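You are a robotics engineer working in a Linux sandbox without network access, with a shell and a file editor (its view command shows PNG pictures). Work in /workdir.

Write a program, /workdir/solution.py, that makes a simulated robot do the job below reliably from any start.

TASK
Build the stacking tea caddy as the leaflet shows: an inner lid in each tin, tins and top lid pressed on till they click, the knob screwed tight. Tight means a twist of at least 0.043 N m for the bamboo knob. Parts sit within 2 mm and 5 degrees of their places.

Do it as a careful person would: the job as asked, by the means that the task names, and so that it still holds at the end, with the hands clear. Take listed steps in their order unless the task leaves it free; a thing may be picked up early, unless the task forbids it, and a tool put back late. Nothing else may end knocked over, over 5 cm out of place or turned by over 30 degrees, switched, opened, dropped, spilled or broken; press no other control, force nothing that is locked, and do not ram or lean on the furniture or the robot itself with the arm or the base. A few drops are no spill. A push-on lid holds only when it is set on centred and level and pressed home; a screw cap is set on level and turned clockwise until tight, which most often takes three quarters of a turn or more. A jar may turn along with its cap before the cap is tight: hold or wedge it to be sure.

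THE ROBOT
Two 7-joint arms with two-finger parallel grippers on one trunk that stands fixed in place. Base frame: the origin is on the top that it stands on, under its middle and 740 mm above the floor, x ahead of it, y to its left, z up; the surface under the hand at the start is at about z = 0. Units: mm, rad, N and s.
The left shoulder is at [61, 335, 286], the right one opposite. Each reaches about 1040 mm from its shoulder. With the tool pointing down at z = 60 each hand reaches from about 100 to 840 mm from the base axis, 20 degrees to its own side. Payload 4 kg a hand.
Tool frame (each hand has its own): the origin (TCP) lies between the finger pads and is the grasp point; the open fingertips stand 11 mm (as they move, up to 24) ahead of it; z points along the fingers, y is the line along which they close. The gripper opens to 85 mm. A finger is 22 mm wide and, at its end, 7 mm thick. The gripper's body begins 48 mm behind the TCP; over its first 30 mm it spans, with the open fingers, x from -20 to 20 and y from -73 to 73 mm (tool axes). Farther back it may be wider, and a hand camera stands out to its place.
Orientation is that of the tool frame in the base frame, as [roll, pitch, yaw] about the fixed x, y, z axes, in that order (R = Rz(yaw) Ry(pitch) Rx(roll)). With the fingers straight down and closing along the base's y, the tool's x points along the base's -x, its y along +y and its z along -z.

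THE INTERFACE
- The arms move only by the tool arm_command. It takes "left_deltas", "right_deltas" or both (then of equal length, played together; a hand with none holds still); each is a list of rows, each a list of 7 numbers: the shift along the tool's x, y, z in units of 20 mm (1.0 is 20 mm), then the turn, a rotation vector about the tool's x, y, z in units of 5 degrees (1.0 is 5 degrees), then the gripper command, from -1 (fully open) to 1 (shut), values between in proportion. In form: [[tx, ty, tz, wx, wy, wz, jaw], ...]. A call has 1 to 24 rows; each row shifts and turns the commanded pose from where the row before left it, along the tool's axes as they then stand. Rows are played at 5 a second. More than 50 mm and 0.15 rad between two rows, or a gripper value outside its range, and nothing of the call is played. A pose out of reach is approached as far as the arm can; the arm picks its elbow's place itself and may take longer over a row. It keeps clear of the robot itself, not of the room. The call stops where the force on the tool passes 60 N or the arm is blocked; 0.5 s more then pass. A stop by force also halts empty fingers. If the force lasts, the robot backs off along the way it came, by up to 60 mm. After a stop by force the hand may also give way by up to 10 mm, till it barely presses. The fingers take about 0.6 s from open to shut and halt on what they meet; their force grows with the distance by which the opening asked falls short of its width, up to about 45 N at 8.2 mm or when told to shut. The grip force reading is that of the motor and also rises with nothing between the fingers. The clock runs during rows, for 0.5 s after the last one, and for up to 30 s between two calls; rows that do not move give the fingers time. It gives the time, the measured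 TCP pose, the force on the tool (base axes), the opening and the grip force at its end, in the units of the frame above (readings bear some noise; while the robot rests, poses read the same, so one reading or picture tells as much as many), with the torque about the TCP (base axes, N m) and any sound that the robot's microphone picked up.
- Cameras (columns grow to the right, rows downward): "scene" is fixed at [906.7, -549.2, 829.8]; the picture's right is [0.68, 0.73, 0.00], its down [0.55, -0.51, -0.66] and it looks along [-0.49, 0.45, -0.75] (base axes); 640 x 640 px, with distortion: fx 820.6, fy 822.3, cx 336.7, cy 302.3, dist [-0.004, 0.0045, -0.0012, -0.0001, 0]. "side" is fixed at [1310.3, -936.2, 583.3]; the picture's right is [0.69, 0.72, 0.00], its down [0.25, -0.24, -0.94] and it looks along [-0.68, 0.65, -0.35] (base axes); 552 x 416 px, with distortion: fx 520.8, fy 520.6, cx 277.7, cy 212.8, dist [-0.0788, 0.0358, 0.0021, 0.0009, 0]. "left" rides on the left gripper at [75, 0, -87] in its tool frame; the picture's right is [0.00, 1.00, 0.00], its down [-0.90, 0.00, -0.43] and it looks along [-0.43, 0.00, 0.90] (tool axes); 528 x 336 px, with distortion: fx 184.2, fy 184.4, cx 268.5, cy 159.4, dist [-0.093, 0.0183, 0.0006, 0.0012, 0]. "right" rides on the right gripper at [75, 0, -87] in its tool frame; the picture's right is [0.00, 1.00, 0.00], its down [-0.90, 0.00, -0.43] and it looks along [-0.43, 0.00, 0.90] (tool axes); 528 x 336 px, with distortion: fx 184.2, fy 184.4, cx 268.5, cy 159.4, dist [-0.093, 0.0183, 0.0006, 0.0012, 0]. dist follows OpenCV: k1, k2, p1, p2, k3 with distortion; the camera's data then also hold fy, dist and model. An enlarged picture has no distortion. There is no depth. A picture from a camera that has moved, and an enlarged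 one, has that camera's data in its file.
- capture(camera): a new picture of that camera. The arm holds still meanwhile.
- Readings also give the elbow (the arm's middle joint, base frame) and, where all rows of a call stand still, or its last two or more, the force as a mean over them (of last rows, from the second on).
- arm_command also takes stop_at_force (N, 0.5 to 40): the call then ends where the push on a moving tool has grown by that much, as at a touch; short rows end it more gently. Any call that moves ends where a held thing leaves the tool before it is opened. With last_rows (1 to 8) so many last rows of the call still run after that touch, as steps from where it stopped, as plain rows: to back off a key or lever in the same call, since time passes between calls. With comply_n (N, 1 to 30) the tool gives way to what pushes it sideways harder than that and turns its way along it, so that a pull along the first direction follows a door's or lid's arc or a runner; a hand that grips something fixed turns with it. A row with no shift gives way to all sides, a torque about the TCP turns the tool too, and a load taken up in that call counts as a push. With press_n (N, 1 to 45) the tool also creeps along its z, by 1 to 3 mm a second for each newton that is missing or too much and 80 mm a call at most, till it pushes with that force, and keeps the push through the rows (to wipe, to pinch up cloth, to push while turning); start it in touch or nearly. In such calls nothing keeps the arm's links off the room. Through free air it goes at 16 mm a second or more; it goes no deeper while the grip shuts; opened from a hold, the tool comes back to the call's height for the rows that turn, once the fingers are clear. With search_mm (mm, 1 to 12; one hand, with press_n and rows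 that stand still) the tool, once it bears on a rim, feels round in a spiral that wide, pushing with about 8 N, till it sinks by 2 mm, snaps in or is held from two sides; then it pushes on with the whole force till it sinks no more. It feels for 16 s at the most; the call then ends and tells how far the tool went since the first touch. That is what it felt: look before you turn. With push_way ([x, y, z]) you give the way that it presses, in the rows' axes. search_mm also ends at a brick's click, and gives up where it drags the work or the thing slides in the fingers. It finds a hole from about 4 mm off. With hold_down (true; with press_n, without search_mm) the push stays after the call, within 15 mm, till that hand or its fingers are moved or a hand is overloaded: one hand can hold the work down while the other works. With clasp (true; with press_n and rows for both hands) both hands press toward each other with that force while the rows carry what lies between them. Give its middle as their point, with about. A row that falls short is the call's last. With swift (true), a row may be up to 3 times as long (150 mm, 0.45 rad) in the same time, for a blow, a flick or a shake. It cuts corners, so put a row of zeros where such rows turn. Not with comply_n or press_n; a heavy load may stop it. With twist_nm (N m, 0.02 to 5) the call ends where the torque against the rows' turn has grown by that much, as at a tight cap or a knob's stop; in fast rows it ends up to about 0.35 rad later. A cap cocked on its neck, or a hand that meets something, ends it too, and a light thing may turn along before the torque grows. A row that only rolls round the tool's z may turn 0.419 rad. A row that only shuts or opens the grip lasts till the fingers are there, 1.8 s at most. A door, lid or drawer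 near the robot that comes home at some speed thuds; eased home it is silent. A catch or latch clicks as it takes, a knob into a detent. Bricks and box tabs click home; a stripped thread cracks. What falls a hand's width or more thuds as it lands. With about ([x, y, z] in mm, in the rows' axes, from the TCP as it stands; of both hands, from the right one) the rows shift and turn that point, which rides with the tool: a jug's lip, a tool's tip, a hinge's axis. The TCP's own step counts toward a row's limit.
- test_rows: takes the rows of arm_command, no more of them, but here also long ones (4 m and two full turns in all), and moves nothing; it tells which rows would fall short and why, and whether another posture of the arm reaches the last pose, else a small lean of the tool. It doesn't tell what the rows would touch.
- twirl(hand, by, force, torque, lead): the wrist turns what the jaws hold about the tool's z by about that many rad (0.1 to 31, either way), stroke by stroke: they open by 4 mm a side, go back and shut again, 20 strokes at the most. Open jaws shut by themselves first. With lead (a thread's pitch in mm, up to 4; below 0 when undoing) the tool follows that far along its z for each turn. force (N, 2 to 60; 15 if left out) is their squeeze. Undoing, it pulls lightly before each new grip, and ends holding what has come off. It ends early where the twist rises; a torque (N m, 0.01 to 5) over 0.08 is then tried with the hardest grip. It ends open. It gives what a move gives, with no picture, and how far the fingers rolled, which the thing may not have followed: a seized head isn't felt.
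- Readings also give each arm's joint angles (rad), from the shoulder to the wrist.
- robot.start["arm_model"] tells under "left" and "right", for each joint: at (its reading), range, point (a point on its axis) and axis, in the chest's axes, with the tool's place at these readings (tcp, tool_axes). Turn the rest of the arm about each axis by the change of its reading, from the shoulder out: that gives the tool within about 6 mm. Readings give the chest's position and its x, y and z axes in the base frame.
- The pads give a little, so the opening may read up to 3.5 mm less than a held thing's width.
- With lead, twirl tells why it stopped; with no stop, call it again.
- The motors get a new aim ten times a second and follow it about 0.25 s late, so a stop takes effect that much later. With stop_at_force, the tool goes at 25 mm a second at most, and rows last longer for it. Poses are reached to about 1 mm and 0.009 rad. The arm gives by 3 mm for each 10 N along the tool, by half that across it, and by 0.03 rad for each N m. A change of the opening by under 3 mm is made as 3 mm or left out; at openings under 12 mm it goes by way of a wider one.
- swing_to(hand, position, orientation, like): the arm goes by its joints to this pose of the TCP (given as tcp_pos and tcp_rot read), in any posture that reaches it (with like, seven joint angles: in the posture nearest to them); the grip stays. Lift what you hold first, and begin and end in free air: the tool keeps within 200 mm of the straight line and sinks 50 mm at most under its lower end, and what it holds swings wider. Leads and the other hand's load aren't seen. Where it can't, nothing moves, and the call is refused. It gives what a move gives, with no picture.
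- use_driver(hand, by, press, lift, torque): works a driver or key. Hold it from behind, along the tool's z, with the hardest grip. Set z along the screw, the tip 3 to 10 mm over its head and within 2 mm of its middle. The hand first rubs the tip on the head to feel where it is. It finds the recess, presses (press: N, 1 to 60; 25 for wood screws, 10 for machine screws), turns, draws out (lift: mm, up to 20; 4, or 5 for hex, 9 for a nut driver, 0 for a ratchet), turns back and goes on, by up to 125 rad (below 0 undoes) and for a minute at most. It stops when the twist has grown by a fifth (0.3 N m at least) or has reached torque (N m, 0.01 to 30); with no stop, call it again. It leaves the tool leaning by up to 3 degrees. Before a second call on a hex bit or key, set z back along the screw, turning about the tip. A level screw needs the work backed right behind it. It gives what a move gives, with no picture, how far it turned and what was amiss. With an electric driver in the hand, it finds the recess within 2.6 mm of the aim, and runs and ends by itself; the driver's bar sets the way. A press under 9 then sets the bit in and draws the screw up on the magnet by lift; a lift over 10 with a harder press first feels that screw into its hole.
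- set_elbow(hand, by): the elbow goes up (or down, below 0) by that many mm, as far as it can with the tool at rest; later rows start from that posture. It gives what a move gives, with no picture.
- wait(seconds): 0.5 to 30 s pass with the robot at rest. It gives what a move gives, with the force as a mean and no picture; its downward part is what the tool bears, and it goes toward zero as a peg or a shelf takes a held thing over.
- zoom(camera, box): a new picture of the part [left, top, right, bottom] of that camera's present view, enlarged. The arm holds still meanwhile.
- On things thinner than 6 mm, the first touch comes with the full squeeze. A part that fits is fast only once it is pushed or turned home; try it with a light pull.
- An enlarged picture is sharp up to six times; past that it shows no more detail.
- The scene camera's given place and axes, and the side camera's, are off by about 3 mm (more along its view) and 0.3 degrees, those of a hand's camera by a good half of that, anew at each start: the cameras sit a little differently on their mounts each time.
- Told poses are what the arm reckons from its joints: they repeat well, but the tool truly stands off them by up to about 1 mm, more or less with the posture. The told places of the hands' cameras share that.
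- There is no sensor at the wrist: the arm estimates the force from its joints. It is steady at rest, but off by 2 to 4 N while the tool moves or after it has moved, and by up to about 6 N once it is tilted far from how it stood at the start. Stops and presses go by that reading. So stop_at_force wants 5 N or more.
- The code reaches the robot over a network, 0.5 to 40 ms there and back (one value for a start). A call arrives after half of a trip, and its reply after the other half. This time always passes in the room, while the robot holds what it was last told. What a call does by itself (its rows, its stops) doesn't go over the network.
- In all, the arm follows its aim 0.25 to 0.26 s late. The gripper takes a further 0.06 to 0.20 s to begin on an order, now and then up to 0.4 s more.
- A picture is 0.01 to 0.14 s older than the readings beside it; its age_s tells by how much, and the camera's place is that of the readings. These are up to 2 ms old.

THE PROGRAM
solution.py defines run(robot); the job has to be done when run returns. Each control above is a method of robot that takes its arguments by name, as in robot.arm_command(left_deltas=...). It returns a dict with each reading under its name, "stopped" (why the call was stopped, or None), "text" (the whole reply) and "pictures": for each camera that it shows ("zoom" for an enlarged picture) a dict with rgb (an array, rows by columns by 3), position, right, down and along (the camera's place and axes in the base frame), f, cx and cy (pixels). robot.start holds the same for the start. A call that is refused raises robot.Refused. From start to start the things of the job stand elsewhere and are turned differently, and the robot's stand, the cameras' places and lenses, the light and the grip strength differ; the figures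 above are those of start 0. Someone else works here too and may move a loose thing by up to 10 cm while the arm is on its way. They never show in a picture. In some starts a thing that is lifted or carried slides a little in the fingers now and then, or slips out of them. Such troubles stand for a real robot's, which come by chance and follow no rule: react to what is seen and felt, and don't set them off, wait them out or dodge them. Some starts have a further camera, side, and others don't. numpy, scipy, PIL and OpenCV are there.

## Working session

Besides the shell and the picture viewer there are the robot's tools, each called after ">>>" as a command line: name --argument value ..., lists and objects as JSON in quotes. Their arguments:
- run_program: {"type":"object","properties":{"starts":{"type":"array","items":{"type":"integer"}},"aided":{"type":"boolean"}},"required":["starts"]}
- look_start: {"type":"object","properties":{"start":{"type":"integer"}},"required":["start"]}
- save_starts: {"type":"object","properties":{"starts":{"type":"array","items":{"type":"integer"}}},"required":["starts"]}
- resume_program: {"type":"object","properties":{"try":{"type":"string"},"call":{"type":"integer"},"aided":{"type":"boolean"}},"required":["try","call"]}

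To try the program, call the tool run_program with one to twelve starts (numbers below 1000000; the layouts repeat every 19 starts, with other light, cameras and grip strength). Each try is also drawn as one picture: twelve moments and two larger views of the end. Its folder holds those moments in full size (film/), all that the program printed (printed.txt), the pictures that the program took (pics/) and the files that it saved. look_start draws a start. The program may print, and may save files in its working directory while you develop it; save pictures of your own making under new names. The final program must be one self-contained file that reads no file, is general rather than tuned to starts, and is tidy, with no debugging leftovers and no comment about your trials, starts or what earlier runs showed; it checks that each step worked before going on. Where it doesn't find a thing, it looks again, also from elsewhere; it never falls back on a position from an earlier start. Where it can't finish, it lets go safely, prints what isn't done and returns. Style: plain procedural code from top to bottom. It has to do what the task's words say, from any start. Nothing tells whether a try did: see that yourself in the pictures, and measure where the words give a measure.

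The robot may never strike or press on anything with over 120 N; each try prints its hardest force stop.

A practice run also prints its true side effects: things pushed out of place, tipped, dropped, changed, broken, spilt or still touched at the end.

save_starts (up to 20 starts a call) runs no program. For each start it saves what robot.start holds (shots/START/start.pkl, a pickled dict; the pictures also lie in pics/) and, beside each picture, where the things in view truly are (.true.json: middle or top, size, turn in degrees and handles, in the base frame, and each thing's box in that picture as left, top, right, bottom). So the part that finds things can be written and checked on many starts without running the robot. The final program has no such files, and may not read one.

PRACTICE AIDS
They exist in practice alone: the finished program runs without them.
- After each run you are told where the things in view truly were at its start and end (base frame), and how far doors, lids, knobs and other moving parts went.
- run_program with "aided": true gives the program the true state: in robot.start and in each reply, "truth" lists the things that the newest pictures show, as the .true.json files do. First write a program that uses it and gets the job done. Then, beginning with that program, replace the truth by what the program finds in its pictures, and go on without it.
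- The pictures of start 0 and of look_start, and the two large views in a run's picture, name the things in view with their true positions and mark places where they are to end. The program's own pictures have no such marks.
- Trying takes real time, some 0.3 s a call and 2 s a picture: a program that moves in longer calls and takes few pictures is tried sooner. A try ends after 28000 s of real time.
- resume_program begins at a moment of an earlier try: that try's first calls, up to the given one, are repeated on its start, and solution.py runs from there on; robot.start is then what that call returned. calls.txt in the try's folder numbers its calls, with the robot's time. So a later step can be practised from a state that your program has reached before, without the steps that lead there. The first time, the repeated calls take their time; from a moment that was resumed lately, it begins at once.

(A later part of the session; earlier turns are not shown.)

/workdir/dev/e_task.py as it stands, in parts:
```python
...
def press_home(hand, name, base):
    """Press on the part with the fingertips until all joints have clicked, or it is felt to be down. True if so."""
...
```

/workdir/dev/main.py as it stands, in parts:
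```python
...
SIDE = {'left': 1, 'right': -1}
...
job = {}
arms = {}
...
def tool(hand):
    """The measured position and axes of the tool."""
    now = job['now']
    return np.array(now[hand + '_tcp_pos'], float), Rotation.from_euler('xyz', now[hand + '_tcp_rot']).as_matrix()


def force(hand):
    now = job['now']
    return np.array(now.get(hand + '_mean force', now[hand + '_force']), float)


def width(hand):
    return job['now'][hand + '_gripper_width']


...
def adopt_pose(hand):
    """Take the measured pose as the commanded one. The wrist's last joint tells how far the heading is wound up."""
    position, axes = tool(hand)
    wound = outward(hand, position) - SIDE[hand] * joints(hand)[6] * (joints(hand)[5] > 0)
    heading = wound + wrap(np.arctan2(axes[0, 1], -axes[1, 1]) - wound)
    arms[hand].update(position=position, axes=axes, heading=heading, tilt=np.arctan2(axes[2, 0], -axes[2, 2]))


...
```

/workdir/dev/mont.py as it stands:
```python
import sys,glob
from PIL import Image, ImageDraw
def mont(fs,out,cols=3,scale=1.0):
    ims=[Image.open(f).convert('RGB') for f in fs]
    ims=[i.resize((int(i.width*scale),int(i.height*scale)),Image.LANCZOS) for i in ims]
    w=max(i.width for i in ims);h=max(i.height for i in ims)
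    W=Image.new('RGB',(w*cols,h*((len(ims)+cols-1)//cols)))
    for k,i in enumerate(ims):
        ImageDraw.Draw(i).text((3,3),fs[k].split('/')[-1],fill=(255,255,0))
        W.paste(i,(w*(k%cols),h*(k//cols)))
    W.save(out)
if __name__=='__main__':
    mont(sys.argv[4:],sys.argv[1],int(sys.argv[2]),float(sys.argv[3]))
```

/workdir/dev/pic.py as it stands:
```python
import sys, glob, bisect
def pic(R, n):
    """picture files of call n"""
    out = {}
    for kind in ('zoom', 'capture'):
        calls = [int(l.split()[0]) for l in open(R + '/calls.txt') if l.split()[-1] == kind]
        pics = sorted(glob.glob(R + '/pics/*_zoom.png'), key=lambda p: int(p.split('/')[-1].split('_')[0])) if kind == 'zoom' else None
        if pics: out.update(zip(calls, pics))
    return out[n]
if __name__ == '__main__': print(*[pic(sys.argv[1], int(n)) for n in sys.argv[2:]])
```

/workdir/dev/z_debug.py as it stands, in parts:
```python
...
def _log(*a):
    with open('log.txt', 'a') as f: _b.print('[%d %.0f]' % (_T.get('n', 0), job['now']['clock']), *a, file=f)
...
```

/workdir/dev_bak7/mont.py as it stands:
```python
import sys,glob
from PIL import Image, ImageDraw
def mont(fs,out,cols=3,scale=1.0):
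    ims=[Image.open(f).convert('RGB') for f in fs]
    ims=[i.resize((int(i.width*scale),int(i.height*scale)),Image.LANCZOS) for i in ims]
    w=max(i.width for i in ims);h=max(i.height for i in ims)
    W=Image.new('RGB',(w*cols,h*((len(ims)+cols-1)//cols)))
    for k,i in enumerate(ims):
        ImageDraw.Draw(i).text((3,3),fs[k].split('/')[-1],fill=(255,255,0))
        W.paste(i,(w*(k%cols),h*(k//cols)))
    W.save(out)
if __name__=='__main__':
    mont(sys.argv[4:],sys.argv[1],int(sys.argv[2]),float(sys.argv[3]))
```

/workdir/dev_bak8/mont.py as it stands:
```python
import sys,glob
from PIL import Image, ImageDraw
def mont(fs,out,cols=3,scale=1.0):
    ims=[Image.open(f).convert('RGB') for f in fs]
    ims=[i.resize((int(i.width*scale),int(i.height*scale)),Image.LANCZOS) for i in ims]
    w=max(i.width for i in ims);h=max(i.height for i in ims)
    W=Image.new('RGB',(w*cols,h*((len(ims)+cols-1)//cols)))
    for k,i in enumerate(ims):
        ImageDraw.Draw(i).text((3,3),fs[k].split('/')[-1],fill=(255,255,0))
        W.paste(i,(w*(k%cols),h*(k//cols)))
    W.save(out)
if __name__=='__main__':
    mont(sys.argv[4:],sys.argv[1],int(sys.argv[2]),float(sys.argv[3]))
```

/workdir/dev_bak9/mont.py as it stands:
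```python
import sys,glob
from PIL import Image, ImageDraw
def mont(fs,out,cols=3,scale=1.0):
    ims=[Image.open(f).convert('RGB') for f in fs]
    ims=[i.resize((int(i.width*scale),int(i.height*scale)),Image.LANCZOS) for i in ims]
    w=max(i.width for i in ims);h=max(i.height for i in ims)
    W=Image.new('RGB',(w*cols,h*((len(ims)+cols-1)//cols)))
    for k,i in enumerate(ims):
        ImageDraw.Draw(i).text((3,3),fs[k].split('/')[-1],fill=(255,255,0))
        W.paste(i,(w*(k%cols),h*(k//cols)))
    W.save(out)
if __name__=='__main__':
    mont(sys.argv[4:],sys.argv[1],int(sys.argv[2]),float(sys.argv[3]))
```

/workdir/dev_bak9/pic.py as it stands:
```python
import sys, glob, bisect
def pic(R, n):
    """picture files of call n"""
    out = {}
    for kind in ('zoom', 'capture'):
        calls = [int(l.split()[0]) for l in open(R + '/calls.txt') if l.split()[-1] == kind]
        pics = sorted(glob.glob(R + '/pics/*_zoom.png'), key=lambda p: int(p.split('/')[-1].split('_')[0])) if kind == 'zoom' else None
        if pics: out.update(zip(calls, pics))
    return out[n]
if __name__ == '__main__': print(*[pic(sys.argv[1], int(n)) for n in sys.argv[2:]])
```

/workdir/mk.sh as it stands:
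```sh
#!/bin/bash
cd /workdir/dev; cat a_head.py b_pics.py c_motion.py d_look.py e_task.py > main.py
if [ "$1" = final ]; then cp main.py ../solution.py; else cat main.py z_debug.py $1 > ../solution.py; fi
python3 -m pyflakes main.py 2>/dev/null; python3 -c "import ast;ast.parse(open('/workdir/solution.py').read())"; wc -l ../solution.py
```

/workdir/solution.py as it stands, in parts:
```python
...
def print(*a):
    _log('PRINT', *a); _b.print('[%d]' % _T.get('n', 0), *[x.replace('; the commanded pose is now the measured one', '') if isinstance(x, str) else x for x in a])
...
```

```bash
cd /workdir; ./mk.sh final; awk 'length > 120 {print FILENAME": "FNR": "length}' solution.py; python3 - <<'E'
import ast, collections
src = open('/workdir/solution.py').read(); t = ast.parse(src)
loads = collections.Counter(n.id for n in ast.walk(t) if isinstance(n, ast.Name) and isinstance(n.ctx, ast.Load))
top = [n.name for n in t.body if isinstance(n, (ast.FunctionDef, ast.ClassDef))] + [x.id for n in t.body if isinstance(n, ast.Assign) for x in ast.walk(n) if isinstance(x, ast.Name) and isinstance(x.ctx, ast.Store)]
top += [a.asname or a.name for n in t.body if isinstance(n, (ast.Import, ast.ImportFrom)) for a in n.names]
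print('unused top-level', [n for n in top if not loads[n]])
for f in ast.walk(t):
    if isinstance(f, ast.FunctionDef):
        used = {n.id for n in ast.walk(f) if isinstance(n, ast.Name) and isinstance(n.ctx, ast.Load)}
        stored = {n.id for n in ast.walk(f) if isinstance(n, ast.Name) and isinstance(n.ctx, ast.Store)} | {a.arg for a in f.args.args}
        if stored - used - {'_'}: print(f.name, stored - used - {'_'})
E
grep -nE "open\(|truth|debug|trial|start [0-9]" solution.py; cp solution.py dev/final_a.py; python3 -c "print([(k, k % 19) for k in range(6004, 6016)])"
```

```text
1273 ../solution.py
unused top-level ['run']
[(6004, 0), (6005, 1), (6006, 2), (6007, 3), (6008, 4), (6009, 5), (6010, 6), (6011, 7), (6012, 8), (6013, 9), (6014, 10), (6015, 11)]
```

>>> run_program --starts '[6004,6005,6006,6007,6008,6009,6010,6011,6012,6020]'

```text
start 6004: the program ran to its end; ended at 917 s after 538 calls; force stops 0; side effects: none; picture: runs/089_start6004/film.png
truly, at the start (base frame, mm): inner lid middle [345.0, -71.0, 8.0], turned -67.0 degrees; inner lid middle [224.0, -218.0, 8.0], turned 43.0 degrees; inner lid middle [482.0, 96.0, 8.0], turned 34.0 degrees; green stacking tin middle [697.0, -74.0, 29.0], turned 17.0 degrees; red stacking tin middle [352.0, 36.0, 29.0], turned 36.0 degrees; blue stacking tin middle [162.0, 111.0, 29.0], turned 9.0 degrees; top lid middle [602.0, -255.0, 17.0], turned -81.0 degrees; bamboo knob middle [535.0, -141.0, 13.0], turned -171.0 degrees; leaflet middle [443.0, 280.0, 133.0], turned -7.0 degrees; bamboo caddy foot middle [470.0, -50.0, 19.0], turned 0.0 degrees
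truly, at the end (base frame, mm): inner lid middle [469.0, -51.0, 81.0], turned -56.0 degrees; inner lid middle [470.0, -50.0, 177.0], turned 75.0 degrees; inner lid middle [469.0, -51.0, 129.0], turned 21.0 degrees; green stacking tin middle [470.0, -51.0, 51.0], turned 28.0 degrees; red stacking tin middle [470.0, -51.0, 99.0], turned 38.0 degrees; blue stacking tin middle [470.0, -51.0, 147.0], turned 31.0 degrees; top lid middle [470.0, -51.0, 183.0], turned -52.0 degrees; bamboo knob middle [470.0, -51.0, 202.0], turned -83.0 degrees; leaflet middle [443.0, 280.0, 133.0], turned -7.0 degrees
inner lid: the inner lid did not go on
The caddy is built.

start 6005: the program ran to its end; ended at 882 s after 530 calls; force stops 0; side effects: none; picture: runs/089_start6005/film.png
truly, at the start (base frame, mm): inner lid middle [316.0, -81.0, 8.0], turned 159.0 degrees; inner lid middle [211.0, 12.0, 8.0], turned 96.0 degrees; inner lid middle [553.0, 86.0, 8.0], turned 26.0 degrees; green stacking tin middle [686.0, -144.0, 29.0], turned 7.0 degrees; red stacking tin middle [413.0, 99.0, 29.0], turned 154.0 degrees; blue stacking tin middle [257.0, -177.0, 29.0], turned -126.0 degrees; top lid middle [508.0, -192.0, 17.0], turned -56.0 degrees; bamboo knob middle [677.0, -258.0, 13.0], turned 132.0 degrees; leaflet middle [453.0, 277.0, 133.0], turned -3.0 degrees; bamboo caddy foot middle [470.0, -50.0, 19.0], turned 0.0 degrees
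truly, at the end (base frame, mm): inner lid middle [469.0, -49.0, 129.0], turned -179.0 degrees; inner lid middle [468.0, -49.0, 81.0], turned 62.0 degrees; inner lid middle [469.0, -49.0, 177.0], turned 6.0 degrees; green stacking tin middle [469.0, -50.0, 51.0], turned 23.0 degrees; red stacking tin middle [469.0, -50.0, 99.0], turned 160.0 degrees; blue stacking tin middle [469.0, -50.0, 147.0], turned -102.0 degrees; top lid middle [469.0, -50.0, 183.0], turned -53.0 degrees; bamboo knob middle [469.0, -50.0, 202.0], turned 157.0 degrees; leaflet middle [453.0, 277.0, 133.0], turned -3.0 degrees
red tin: the fingers did not close on the red tin
The caddy is built.

start 6006: the program ran to its end; ended at 914 s after 549 calls; force stops 0; side effects: none; picture: runs/089_start6006/film.png
truly, at the start (base frame, mm): inner lid middle [365.0, 65.0, 8.0], turned -144.0 degrees; inner lid middle [329.0, -224.0, 8.0], turned 108.0 degrees; inner lid middle [470.0, 74.0, 8.0], turned 57.0 degrees; green stacking tin middle [757.0, 72.0, 29.0], turned 71.0 degrees; red stacking tin middle [353.0, -24.0, 29.0], turned 4.0 degrees; blue stacking tin middle [221.0, 16.0, 29.0], turned 16.0 degrees; top lid middle [462.0, -163.0, 17.0], turned 98.0 degrees; bamboo knob middle [593.0, 1.0, 13.0], turned -67.0 degrees; bamboo caddy foot middle [470.0, -50.0, 19.0], turned 0.0 degrees; leaflet middle [555.0, 270.0, 133.0], turned 2.0 degrees
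truly, at the end (base frame, mm): inner lid middle [470.0, -51.0, 129.0], turned -177.0 degrees; inner lid middle [470.0, -51.0, 81.0], turned 129.0 degrees; inner lid middle [471.0, -50.0, 177.0], turned 45.0 degrees; green stacking tin middle [470.0, -51.0, 51.0], turned 54.0 degrees; red stacking tin middle [470.0, -51.0, 99.0], turned 11.0 degrees; blue stacking tin middle [470.0, -51.0, 147.0], turned 34.0 degrees; top lid middle [470.0, -51.0, 183.0], turned 106.0 degrees; bamboo knob middle [470.0, -51.0, 202.0], turned -65.0 degrees
top lid: the fingers did not close on the top lid
The caddy is built.

start 6007: the program ran to its end; ended at 1035 s after 598 calls; force stops 0; side effects: none; picture: runs/089_start6007/film.png
truly, at the start (base frame, mm): inner lid middle [406.0, -33.0, 8.0], turned -39.0 degrees; inner lid middle [395.0, -134.0, 8.0], turned -154.0 degrees; inner lid middle [680.0, -129.0, 8.0], turned 124.0 degrees; green stacking tin middle [548.0, -176.0, 29.0], turned -26.0 degrees; red stacking tin middle [418.0, 81.0, 29.0], turned -94.0 degrees; blue stacking tin middle [235.0, 71.0, 29.0], turned -127.0 degrees; top lid middle [676.0, -41.0, 17.0], turned -179.0 degrees; bamboo knob middle [749.0, -94.0, 13.0], turned 170.0 degrees; leaflet middle [506.0, 266.0, 133.0], turned -7.0 degrees; bamboo caddy foot middle [520.0, -50.0, 19.0], turned 0.0 degrees
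truly, at the end (base frame, mm): inner lid middle [520.0, -50.0, 81.0], turned -33.0 degrees; inner lid middle [520.0, -50.0, 129.0], turned -144.0 degrees; inner lid middle [520.0, -50.0, 177.0], turned 150.0 degrees; green stacking tin middle [520.0, -50.0, 51.0], turned 68.0 degrees; red stacking tin middle [520.0, -50.0, 99.0], turned -97.0 degrees; blue stacking tin middle [520.0, -50.0, 147.0], turned -111.0 degrees; top lid middle [520.0, -50.0, 183.0], turned -159.0 degrees; bamboo knob middle [520.0, -50.0, 202.0], turned -170.0 degrees
green tin: stopped in row 7 (right hand): the held thing left the tool; the commanded pose is now the measured one
green tin: stopped in row 16 (left hand): the arm was blocked (upper arm on something outside); the commanded pose is now the measured one
The caddy is built.

start 6008: the program ran to its end; ended at 865 s after 521 calls; force stops 0; side effects: none; picture: runs/089_start6008/film.png
truly, at the start (base frame, mm): inner lid middle [565.0, 109.0, 8.0], turned -107.0 degrees; inner lid middle [666.0, 147.0, 8.0], turned 151.0 degrees; inner lid middle [248.0, -19.0, 8.0], turned -34.0 degrees; green stacking tin middle [214.0, -140.0, 29.0], turned -14.0 degrees; red stacking tin middle [505.0, -74.0, 29.0], turned 110.0 degrees; blue stacking tin middle [645.0, -60.0, 29.0], turned 32.0 degrees; top lid middle [281.0, 106.0, 17.0], turned -2.0 degrees; bamboo knob middle [357.0, -66.0, 13.0], turned 21.0 degrees; leaflet middle [511.0, -269.0, 133.0], turned 171.0 degrees; bamboo caddy foot middle [430.0, 50.0, 19.0], turned -180.0 degrees
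truly, at the end (base frame, mm): inner lid middle [428.0, 50.0, 129.0], turned -119.0 degrees; inner lid middle [428.0, 50.0, 81.0], turned 117.0 degrees; inner lid middle [428.0, 50.0, 177.0], turned -46.0 degrees; green stacking tin middle [429.0, 50.0, 51.0], turned 21.0 degrees; red stacking tin middle [429.0, 50.0, 99.0], turned 116.0 degrees; blue stacking tin middle [429.0, 50.0, 147.0], turned 54.0 degrees; top lid middle [429.0, 50.0, 183.0], turned -17.0 degrees; bamboo knob middle [429.0, 50.0, 202.0], turned 56.0 degrees
The caddy is built.

start 6009: the program ran to its end; ended at 878 s after 534 calls; force stops 0; side effects: none; picture: runs/089_start6009/film.png
truly, at the start (base frame, mm): inner lid middle [529.0, -192.0, 8.0], turned -3.0 degrees; inner lid middle [396.0, 93.0, 8.0], turned -39.0 degrees; inner lid middle [608.0, -177.0, 8.0], turned -110.0 degrees; green stacking tin middle [763.0, 79.0, 29.0], turned 12.0 degrees; red stacking tin middle [360.0, -182.0, 29.0], turned -42.0 degrees; blue stacking tin middle [525.0, 88.0, 29.0], turned -136.0 degrees; top lid middle [721.0, -170.0, 17.0], turned 3.0 degrees; bamboo knob middle [671.0, -36.0, 13.0], turned 20.0 degrees; bamboo caddy foot middle [520.0, -50.0, 19.0], turned 0.0 degrees; leaflet middle [442.0, 298.0, 133.0], turned -2.0 degrees
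truly, at the end (base frame, mm): inner lid middle [519.0, -51.0, 81.0], turned 16.0 degrees; inner lid middle [519.0, -51.0, 177.0], turned -69.0 degrees; inner lid middle [519.0, -51.0, 129.0], turned -98.0 degrees; green stacking tin middle [519.0, -51.0, 51.0], turned -8.0 degrees; red stacking tin middle [519.0, -51.0, 99.0], turned -38.0 degrees; blue stacking tin middle [519.0, -51.0, 147.0], turned -148.0 degrees; top lid middle [519.0, -51.0, 183.0], turned 20.0 degrees; bamboo knob middle [519.0, -51.0, 202.0], turned 15.0 degrees; leaflet middle [442.0, 298.0, 133.0], turned -2.0 degrees
The caddy is built.

start 6010: the program ran to its end; ended at 857 s after 517 calls; force stops 0; side effects: none; picture: runs/089_start6010/film.png
truly, at the start (base frame, mm): inner lid middle [376.0, -327.0, 8.0], turned -144.0 degrees; inner lid middle [134.0, -158.0, 8.0], turned 150.0 degrees; inner lid middle [382.0, 15.0, 8.0], turned 152.0 degrees; green stacking tin middle [741.0, -100.0, 29.0], turned -114.0 degrees; red stacking tin middle [248.0, -127.0, 29.0], turned -176.0 degrees; blue stacking tin middle [158.0, 12.0, 29.0], turned 116.0 degrees; top lid middle [587.0, -148.0, 17.0], turned 46.0 degrees; bamboo knob middle [666.0, 26.0, 13.0], turned 9.0 degrees; bamboo caddy foot middle [420.0, -100.0, 19.0], turned 0.0 degrees; leaflet middle [386.0, 232.0, 133.0], turned 6.0 degrees
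truly, at the end (base frame, mm): inner lid middle [420.0, -99.0, 81.0], turned -112.0 degrees; inner lid middle [421.0, -100.0, 177.0], turned 174.0 degrees; inner lid middle [420.0, -100.0, 129.0], turned 121.0 degrees; green stacking tin middle [421.0, -99.0, 51.0], turned -101.0 degrees; red stacking tin middle [421.0, -99.0, 99.0], turned 168.0 degrees; blue stacking tin middle [421.0, -99.0, 147.0], turned 133.0 degrees; top lid middle [421.0, -99.0, 183.0], turned 59.0 degrees; bamboo knob middle [421.0, -99.0, 202.0], turned -16.0 degrees
The caddy is built.

start 6011: the program ran to its end; ended at 1080 s after 606 calls; force stops 0; side effects: none; picture: runs/089_start6011/film.png
truly, at the start (base frame, mm): inner lid middle [436.0, -181.0, 8.0], turned -28.0 degrees; inner lid middle [299.0, -141.0, 8.0], turned -141.0 degrees; inner lid middle [678.0, -48.0, 8.0], turned 112.0 degrees; green stacking tin middle [733.0, 84.0, 29.0], turned -50.0 degrees; red stacking tin middle [392.0, 133.0, 29.0], turned 161.0 degrees; blue stacking tin middle [195.0, 62.0, 29.0], turned 148.0 degrees; top lid middle [636.0, 94.0, 17.0], turned -150.0 degrees; bamboo knob middle [499.0, 115.0, 13.0], turned 28.0 degrees; leaflet middle [463.0, 311.0, 133.0], turned 3.0 degrees; bamboo caddy foot middle [470.0, -50.0, 19.0], turned 0.0 degrees
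truly, at the end (base frame, mm): inner lid middle [471.0, -49.0, 81.0], turned -6.0 degrees; inner lid middle [470.0, -49.0, 177.0], turned -164.0 degrees; inner lid middle [470.0, -49.0, 129.0], turned 103.0 degrees; green stacking tin middle [470.0, -49.0, 51.0], turned 3.0 degrees; red stacking tin middle [470.0, -49.0, 99.0], turned 141.0 degrees; blue stacking tin middle [470.0, -49.0, 147.0], turned 112.0 degrees; top lid middle [470.0, -49.0, 183.0], turned -169.0 degrees; bamboo knob middle [470.0, -49.0, 202.0], turned 11.0 degrees; leaflet middle [463.0, 311.0, 133.0], turned 3.0 degrees
green tin: stopped in row 5 (left hand): the held thing left the tool; the commanded pose is now the measured one
inner lid: the fingers did not close on the inner lid
The caddy is built.

start 6012: the program ran to its end; ended at 862 s after 515 calls; force stops 0; side effects: none; picture: runs/089_start6012/film.png
truly, at the start (base frame, mm): inner lid middle [370.0, 191.0, 8.0], turned -17.0 degrees; inner lid middle [423.0, 275.0, 8.0], turned 161.0 degrees; inner lid middle [270.0, -224.0, 8.0], turned 144.0 degrees; green stacking tin middle [433.0, -111.0, 29.0], turned 124.0 degrees; red stacking tin middle [282.0, 170.0, 29.0], turned 129.0 degrees; blue stacking tin middle [132.0, 174.0, 29.0], turned -50.0 degrees; top lid middle [395.0, -204.0, 17.0], turned -157.0 degrees; bamboo knob middle [355.0, 19.0, 13.0], turned 99.0 degrees; leaflet middle [605.0, -99.0, 133.0], turned -90.0 degrees; bamboo caddy foot middle [250.0, 30.0, 19.0], turned -90.0 degrees
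truly, at the end (base frame, mm): inner lid middle [248.0, 30.0, 177.0], turned -13.0 degrees; inner lid middle [249.0, 31.0, 129.0], turned 117.0 degrees; inner lid middle [249.0, 30.0, 81.0], turned 143.0 degrees; green stacking tin middle [249.0, 30.0, 51.0], turned 159.0 degrees; red stacking tin middle [249.0, 30.0, 99.0], turned 110.0 degrees; blue stacking tin middle [249.0, 30.0, 147.0], turned -52.0 degrees; top lid middle [249.0, 30.0, 183.0], turned -112.0 degrees; bamboo knob middle [249.0, 30.0, 202.0], turned 173.0 degrees
The caddy is built.

start 6020: the program ran to its end; ended at 570 s after 337 calls; force stops 1, the hardest at 103 N; side effects: none; picture: runs/089_start6020/film.png
truly, at the start (base frame, mm): inner lid middle [413.0, -79.0, 8.0], turned 68.0 degrees; inner lid middle [619.0, -29.0, 8.0], turned 63.0 degrees; inner lid middle [407.0, 210.0, 8.0], turned -35.0 degrees; green stacking tin middle [196.0, 213.0, 29.0], turned -156.0 degrees; red stacking tin middle [591.0, 162.0, 29.0], turned 31.0 degrees; blue stacking tin middle [773.0, 109.0, 29.0], turned 25.0 degrees; top lid middle [297.0, -54.0, 17.0], turned -14.0 degrees; bamboo knob middle [248.0, 40.0, 13.0], turned -86.0 degrees; leaflet middle [511.0, -240.0, 133.0], turned 176.0 degrees; bamboo caddy foot middle [430.0, 50.0, 19.0], turned -180.0 degrees
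truly, at the end (base frame, mm): inner lid middle [608.0, 83.0, 155.0], turned 57.0 degrees; inner lid middle [608.0, 83.0, 59.0], turned 58.0 degrees; inner lid middle [608.0, 83.0, 107.0], turned -70.0 degrees; green stacking tin middle [608.0, 83.0, 29.0], turned -179.0 degrees; red stacking tin middle [608.0, 83.0, 77.0], turned -3.0 degrees; blue stacking tin middle [608.0, 83.0, 125.0], turned -14.0 degrees; top lid middle [608.0, 83.0, 161.0], turned -12.0 degrees; bamboo knob middle [248.0, 40.0, 13.0], turned -86.0 degrees
green tin: stopped in row 11 (right hand): the held thing left the tool; the commanded pose is now the measured one
The top lid does not sit right and is taken off.
top lid: stopped in row 16 (left hand): the force on the tool passed its limit at 103 N (the readings are from after the stop); the commanded pose is now the measured one
Stopped: the blue tin does not sit right. Still to be put on: inner lid, top lid, knob. The knob is not tight.
```

```bash
cd /workdir; R=runs/089_start6020; awk '{printf "%s:%s ", $1, substr($4,1,1)}' $R/calls.txt | cut -c1500-; echo; Z=$(awk '$NF=="zoom" && $1>=250 {print $1}' $R/calls.txt); echo $Z; python3 dev/mont.py dev/o.png 5 0.7 $(python3 dev/pic.py $R $Z | cut -d' ' -f1-15)
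```

```text
 269:a 270:a 271:a 272:a 273:a 274:a 275:a 276:a 277:a 278:a 279:a 280:a 281:a 282:a 283:a 284:a 285:a 286:a 287:a 288:a 289:a 290:a 291:a 292:a 293:a 294:a 295:a 296:a 297:a 298:a 299:a 300:a 301:a 302:a 303:a 304:a 305:a 306:a 307:a 308:a 309:a 310:a 311:a 312:a 313:a 314:a 315:a 316:z 317:a 318:z 319:a 320:z 321:a 322:z 323:a 324:z 325:a 326:z 327:a 328:z 329:a 330:z 331:a 332:z 333:a 334:a 335:a 336:a 337:s 

316 318 320 322 324 326 328 330 332
```

View /workdir/dev/o.png

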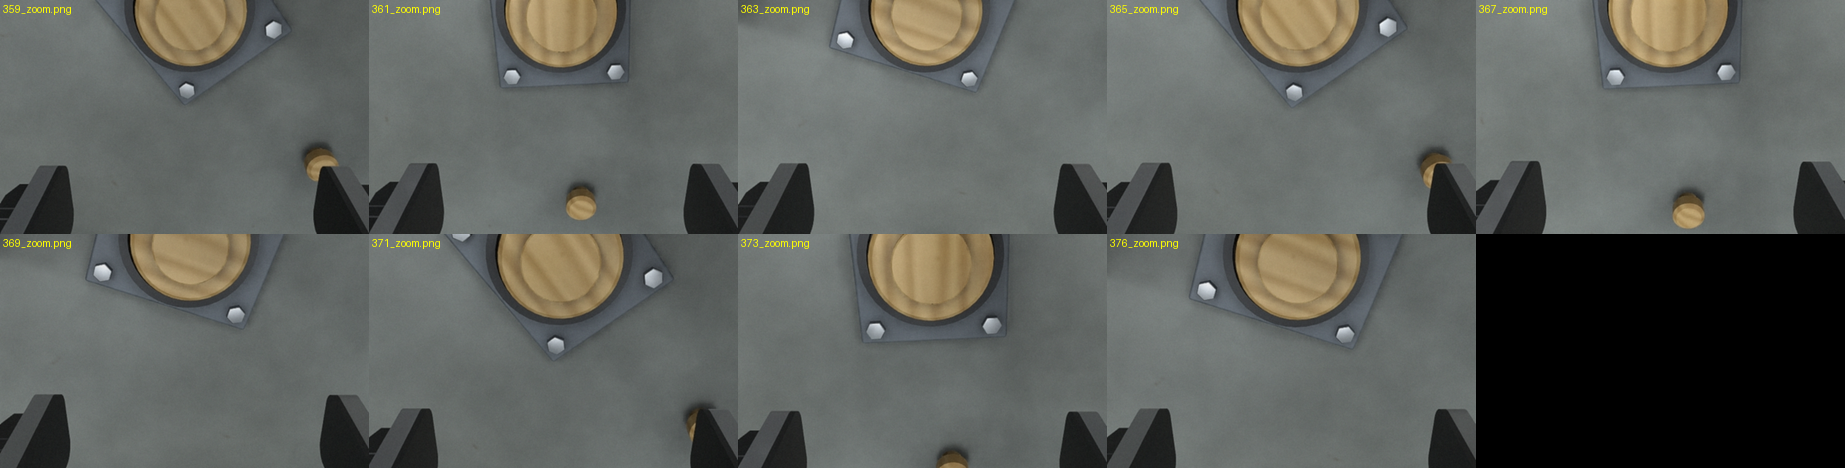

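```bash
cd /workdir; ./mk.sh
```

```text
1377 ../solution.py
```

>>> run_program --starts '[6020,6007]'

```text
start 6020: the program ran to its end; ended at 904 s after 549 calls; force stops 0; side effects: none; picture: runs/090_start6020/film.png
truly, at the start (base frame, mm): inner lid middle [413.0, -79.0, 8.0], turned 68.0 degrees; inner lid middle [619.0, -29.0, 8.0], turned 63.0 degrees; inner lid middle [407.0, 210.0, 8.0], turned -35.0 degrees; green stacking tin middle [196.0, 213.0, 29.0], turned -156.0 degrees; red stacking tin middle [591.0, 162.0, 29.0], turned 31.0 degrees; blue stacking tin middle [773.0, 109.0, 29.0], turned 25.0 degrees; top lid middle [297.0, -54.0, 17.0], turned -14.0 degrees; bamboo knob middle [248.0, 40.0, 13.0], turned -86.0 degrees; leaflet middle [511.0, -240.0, 133.0], turned 176.0 degrees; bamboo caddy foot middle [430.0, 50.0, 19.0], turned -180.0 degrees
truly, at the end (base frame, mm): inner lid middle [429.0, 50.0, 129.0], turned 81.0 degrees; inner lid middle [428.0, 50.0, 81.0], turned 83.0 degrees; inner lid middle [428.0, 50.0, 177.0], turned 10.0 degrees; green stacking tin middle [429.0, 50.0, 51.0], turned 175.0 degrees; red stacking tin middle [429.0, 50.0, 99.0], turned 13.0 degrees; blue stacking tin middle [429.0, 50.0, 147.0], turned 6.0 degrees; top lid middle [429.0, 50.0, 183.0], turned 7.0 degrees; bamboo knob middle [429.0, 50.0, 202.0], turned -66.0 degrees
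[128] inner lid: the fingers did not close on the inner lid
[545] The caddy is built.
[548] strokes 65 8 7 25 -3 8 4 6 21 -1 26 odd None None

start 6007: the program ran to its end; ended at 856 s after 525 calls; force stops 0; side effects: none; picture: runs/090_start6007/film.png
truly, at the start (base frame, mm): inner lid middle [406.0, -33.0, 8.0], turned -39.0 degrees; inner lid middle [395.0, -134.0, 8.0], turned -154.0 degrees; inner lid middle [680.0, -129.0, 8.0], turned 124.0 degrees; green stacking tin middle [548.0, -176.0, 29.0], turned -26.0 degrees; red stacking tin middle [418.0, 81.0, 29.0], turned -94.0 degrees; blue stacking tin middle [235.0, 71.0, 29.0], turned -127.0 degrees; top lid middle [676.0, -41.0, 17.0], turned -179.0 degrees; bamboo knob middle [749.0, -94.0, 13.0], turned 170.0 degrees; leaflet middle [506.0, 266.0, 133.0], turned -7.0 degrees; bamboo caddy foot middle [520.0, -50.0, 19.0], turned 0.0 degrees
truly, at the end (base frame, mm): inner lid middle [520.0, -49.0, 81.0], turned -50.0 degrees; inner lid middle [520.0, -49.0, 129.0], turned -136.0 degrees; inner lid middle [520.0, -49.0, 177.0], turned 162.0 degrees; green stacking tin middle [520.0, -49.0, 51.0], turned -68.0 degrees; red stacking tin middle [520.0, -49.0, 99.0], turned -113.0 degrees; blue stacking tin middle [520.0, -49.0, 147.0], turned -163.0 degrees; top lid middle [520.0, -49.0, 183.0], turned -160.0 degrees; bamboo knob middle [520.0, -49.0, 202.0], turned -178.0 degrees
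[42] green tin: the fingers did not close on the green tin
[522] The caddy is built.
[525] strokes 60 1 0 3 14 19 18 20 18 24 17 odd None None
```

```bash
cd /workdir; cp dev/final_a.py solution.py; R=runs/089_start6020; ls $R; awk '{printf "%s:%s%s ", $1, substr($4,1,1), ($4=="arm_command"? "" : "@" int($2))}' $R/calls.txt | sed -E 's/ [0-9]+:a//g'; echo; Z=$(awk '$NF=="zoom" && $1>=36 && $1<300 {print $1}' $R/calls.txt); echo $Z; python3 dev/mont.py dev/o.png 7 0.5 $(python3 dev/pic.py $R $Z)
```

```text
calls.txt
film
film.png
pics
printed.txt
solution.py
1:a 3:s@10 6:s@20 7:c@20 8:z@20 9:z@22 10:z@22 11:z@23 12:z@29 13:z@34 14:z@35 15:z@35 16:z@35 19:c@41 21:z@45 24:z@52 26:z@56 31:c@70 33:z@73 36:z@80 38:z@84 40:z@88 49:z@101 51:z@104 53:z@107 55:z@110 58:s@119 59:c@119 60:z@122 63:z@131 65:z@134 75:z@155 80:z@165 87:z@174 105:z@196 107:z@199 112:z@208 121:z@222 124:s@231 127:z@238 129:z@241 134:z@251 142:z@264 159:z@285 161:z@288 166:z@297 175:z@311 177:z@315 182:z@327 190:z@340 207:z@361 209:z@364 214:z@375 223:z@389 225:z@392 230:z@405 238:z@418 316:z@533 318:z@536 320:z@539 322:z@542 324:z@545 326:z@549 328:z@552 330:z@554 332:z@558 337:s@569 
36 38 40 49 51 53 55 60 63 65 75 80 87 105 107 112 121 127 129 134 142 159 161 166 175 177 182 190 207 209 214 223 225 230 238
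```

View /workdir/dev/o.png

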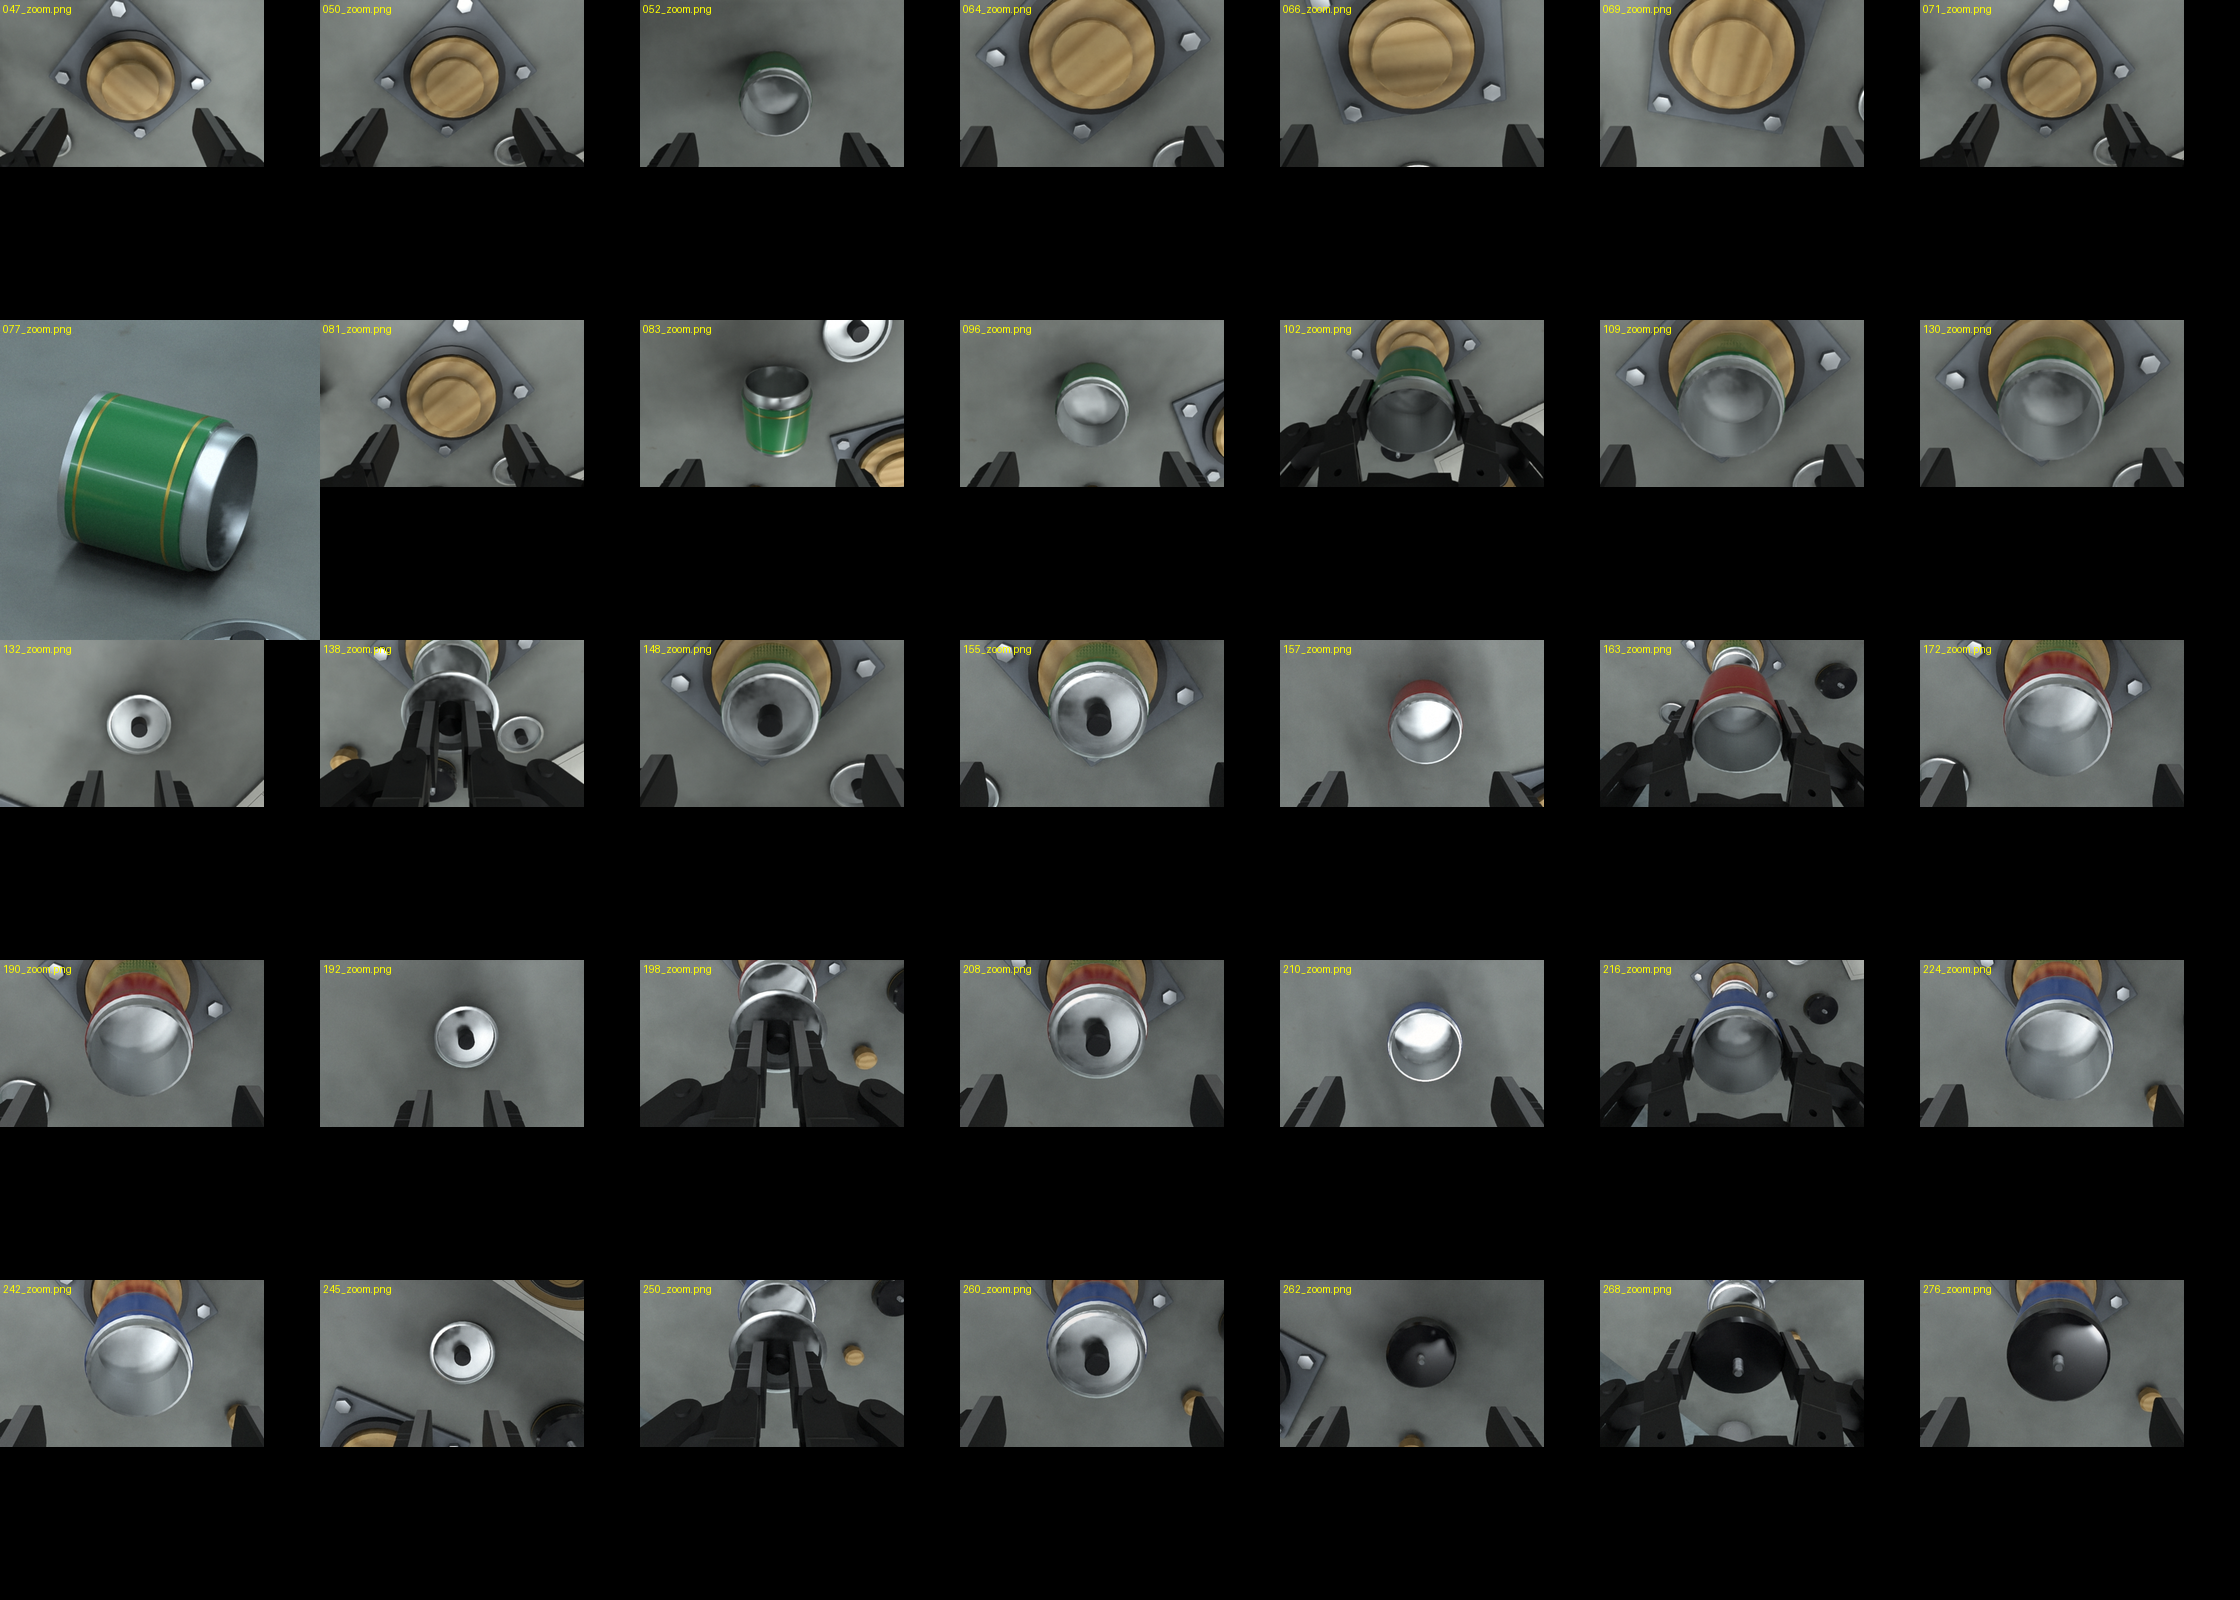

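```bash
cd /workdir; cat > dev/x23.py <<'E'
_c2 = call
def call(control, **a):
    r = _c2(control, **a)
    _log('   F', force('left'), 'tcp', tool('left')[0], 'w', width('left'), [l for l in r['text'].splitlines() if l.startswith('heard')])
    return r
def run(robot):
    job.update(robot=robot, now=robot.start, done=8, clicks=3, mishap=False, loose=[], axis={h: np.array([430, 50.0, 0]) for h in SIDE}, grey={}, cameras={})
    for hand in SIDE:
        arms[hand] = {'opening': 73, 'parked': hand == 'right', 'mount error': np.zeros(3), 'taken from': None}
        adopt_pose(hand)
    job['axis']['left'] = tool('left')[0] * [1, 1, 0]
    print(press_home('left', 'top lid', 166), job['clicks'])
E
./mk.sh x23.py; sed -n '238,316p' runs/089_start6020/calls.txt | awk '{printf "%s:%s ", $1, $2}'; grep -B14 -A14 "snap, pop" runs/087_start5025/log.txt | cut -c1-130; grep -l "pop" runs/*/log.txt
```

```text
1389 ../solution.py
238:418.0 239:419.2 240:420.4 241:421.5 242:422.6 243:423.7 244:425.7 245:426.8 246:427.9 247:429.0 248:430.2 249:431.3 250:432.4 251:434.5 252:435.7 253:437.4 254:439.0 255:440.6 256:442.5 257:444.1 258:445.2 259:446.8 260:448.0 261:449.1 262:450.2 263:452.9 264:454.0 265:455.4 266:458.3 267:459.0 268:460.1 269:461.3 270:462.4 271:464.3 272:465.5 273:466.6 274:467.7 275:468.8 276:470.0 277:471.1 278:472.2 279:473.3 280:474.5 281:475.6 282:477.2 283:478.4 284:480.5 285:481.7 286:483.0 287:487.7 288:488.4 289:489.6 290:490.7 291:491.8 292:493.8 293:495.0 294:496.1 295:497.2 296:498.3 297:499.5 298:501.1 299:502.2 300:503.3 301:504.5 302:505.6 303:507.4 304:508.6 305:511.0 306:512.3 307:513.6 308:518.5 309:520.8 310:522.4 311:525.0 312:528.5 313:529.5 314:530.8 315:533.7 316:533.8 [168 280]   press steps 6 clicks 3 z 210.0 w 0.0
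[171 283]   stack right blue tin m 0.68 [ 519.1 -101.    -0.4] tilt 0.4  J [-0.8  0.5  1.3]
[173 287]   see inner lid m 0.70 [274.3 -39.6   8.2] tilt 0.0 
[173 287] GRASP inner lid right [274.3 -39.6  30. ] turn 0 tilt 0 
[178 296]   held inner lid m 0.53 moved [-0.6 -0.4 -0. ] pitch 0.4 w 12.8 
[183 306]   EDGE 24.4 True short 0.5 F [ 0.  -0.2  4.7] False
[187 310]   stack right inner lid m 0.63 [ 519.7 -101.6    0. ] tilt 1.4  J [-0.9  0.5  1.4]
[189 314]   see top lid m 0.59 [711.7 -57.9  16.5] tilt 0.0 
[189 314] GRASP top lid right [710.1 -58.6  23.5] turn 0 tilt 10 
[194 324]   held top lid m 0.60 moved [-0.4 -0.4  0. ] pitch -0.5 w 56.8 
[199 334]   EDGE 26.5 True short -0.4 F [ 0.   0.9 -0.5] False
[202 337]   stack right top lid m 0.63 [ 519.3 -101.7    0.2] tilt 0.2  J [-0.9  0.5  1.4]
[208 345]   feel True [0.5 0.  6. ] F [ 0.4 -1.8  0.4]
[208 345]   TOUCH 36 189 proud 2.0
[213 350] PRINT heard: snap, pop
[213 350]   !! heard: snap, pop
[214 351]   !! heard: snap
[216 355]   press steps 6 clicks 4 z 258.7 w 36.0
[219 357]   stack right top lid m 0.63 [ 519.  -101.4   -0.2] tilt 0.2  J [-0.9  0.5  1.4]
[221 364]   swing right [-1.185, 0.021, -0.421, 1.573, 0.005, 1.548, 0.0]
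[225 372]   stack left top lid m 0.62 [ 518.6 -100.8   -1. ] tilt 0.4  J [-0.3  0.3  1.6]
[227 376]   see knob m 0.54 [741.7  27.1  12.5] tilt 0.0 
[227 376] GRASP knob left [739.8  27.9  28.3] turn 0 tilt 10 
[232 386]   held knob m 0.56 moved [0.6 0.6 0. ] pitch -0.1 w 26.8 
[236 392]   feel True [-0.1 -0.4  4.8] F [-0.9  0.   1.4]
[240 396]   stack left knob m 0.59 [ 518.5 -101.2    3. ] tilt 0.2  J [-0.4  0.3  1.6]
[245 408]   stack right knob m 0.64 [ 518.8 -101.3    3. ] tilt 0.3  J [-0.9  0.5  1.4]
[251 424]   stack left knob m 0.62 [ 517.4 -100.8    3.1] tilt 0.4  J [-0.4  0.3  1.6]
[499 820]   swing left [-0.176, -0.009, 0.59, 1.6, 0.003, 1.543, 0.003]
[504 832]   stack right knob m 0.66 [ 518.  -100.5   -3. ] tilt 0.4  J [-0.9  0.5  1.4]
runs/045_start17/log.txt
runs/053_start1001/log.txt
runs/064_start2019/log.txt
runs/076_start2025/log.txt
runs/078_start3024/log.txt
runs/079_start4008/log.txt
runs/087_start5025/log.txt
```

>>> resume_program --try "runs/089_start6020" --call 238

```text
start 6020: the program ran to its end; ended at 436 s after 14 calls; force stops 0; side effects: none; picture: runs/091_start6020/film.png
truly, at the start (base frame, mm): inner lid middle [413.0, -79.0, 8.0], turned 68.0 degrees; inner lid middle [619.0, -29.0, 8.0], turned 63.0 degrees; inner lid middle [407.0, 210.0, 8.0], turned -35.0 degrees; green stacking tin middle [196.0, 213.0, 29.0], turned -156.0 degrees; red stacking tin middle [591.0, 162.0, 29.0], turned 31.0 degrees; blue stacking tin middle [773.0, 109.0, 29.0], turned 25.0 degrees; top lid middle [297.0, -54.0, 17.0], turned -14.0 degrees; bamboo knob middle [248.0, 40.0, 13.0], turned -86.0 degrees; leaflet middle [511.0, -240.0, 133.0], turned 176.0 degrees; bamboo caddy foot middle [430.0, 50.0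, 19.0], turned -180.0 degrees
truly, at the end (base frame, mm): inner lid middle [429.0, 51.0, 177.0], turned 79.0 degrees; inner lid middle [429.0, 51.0, 81.0], turned 88.0 degrees; inner lid middle [429.0, 50.0, 129.0], turned -51.0 degrees; green stacking tin middle [429.0, 50.0, 51.0], turned -160.0 degrees; red stacking tin middle [429.0, 50.0, 99.0], turned 16.0 degrees; blue stacking tin middle [429.0, 50.0, 147.0], turned 6.0 degrees; top lid middle [429.0, 50.0, 183.0], turned 8.0 degrees; bamboo knob middle [248.0, 40.0, 13.0], turned -86.0 degrees; bamboo caddy foot middle [429.0, 50.0, 19.0], turned -179.0 degrees; leaflet middle [511.0, -240.0, 133.0], turned 176.0 degrees
[14] True 4
```

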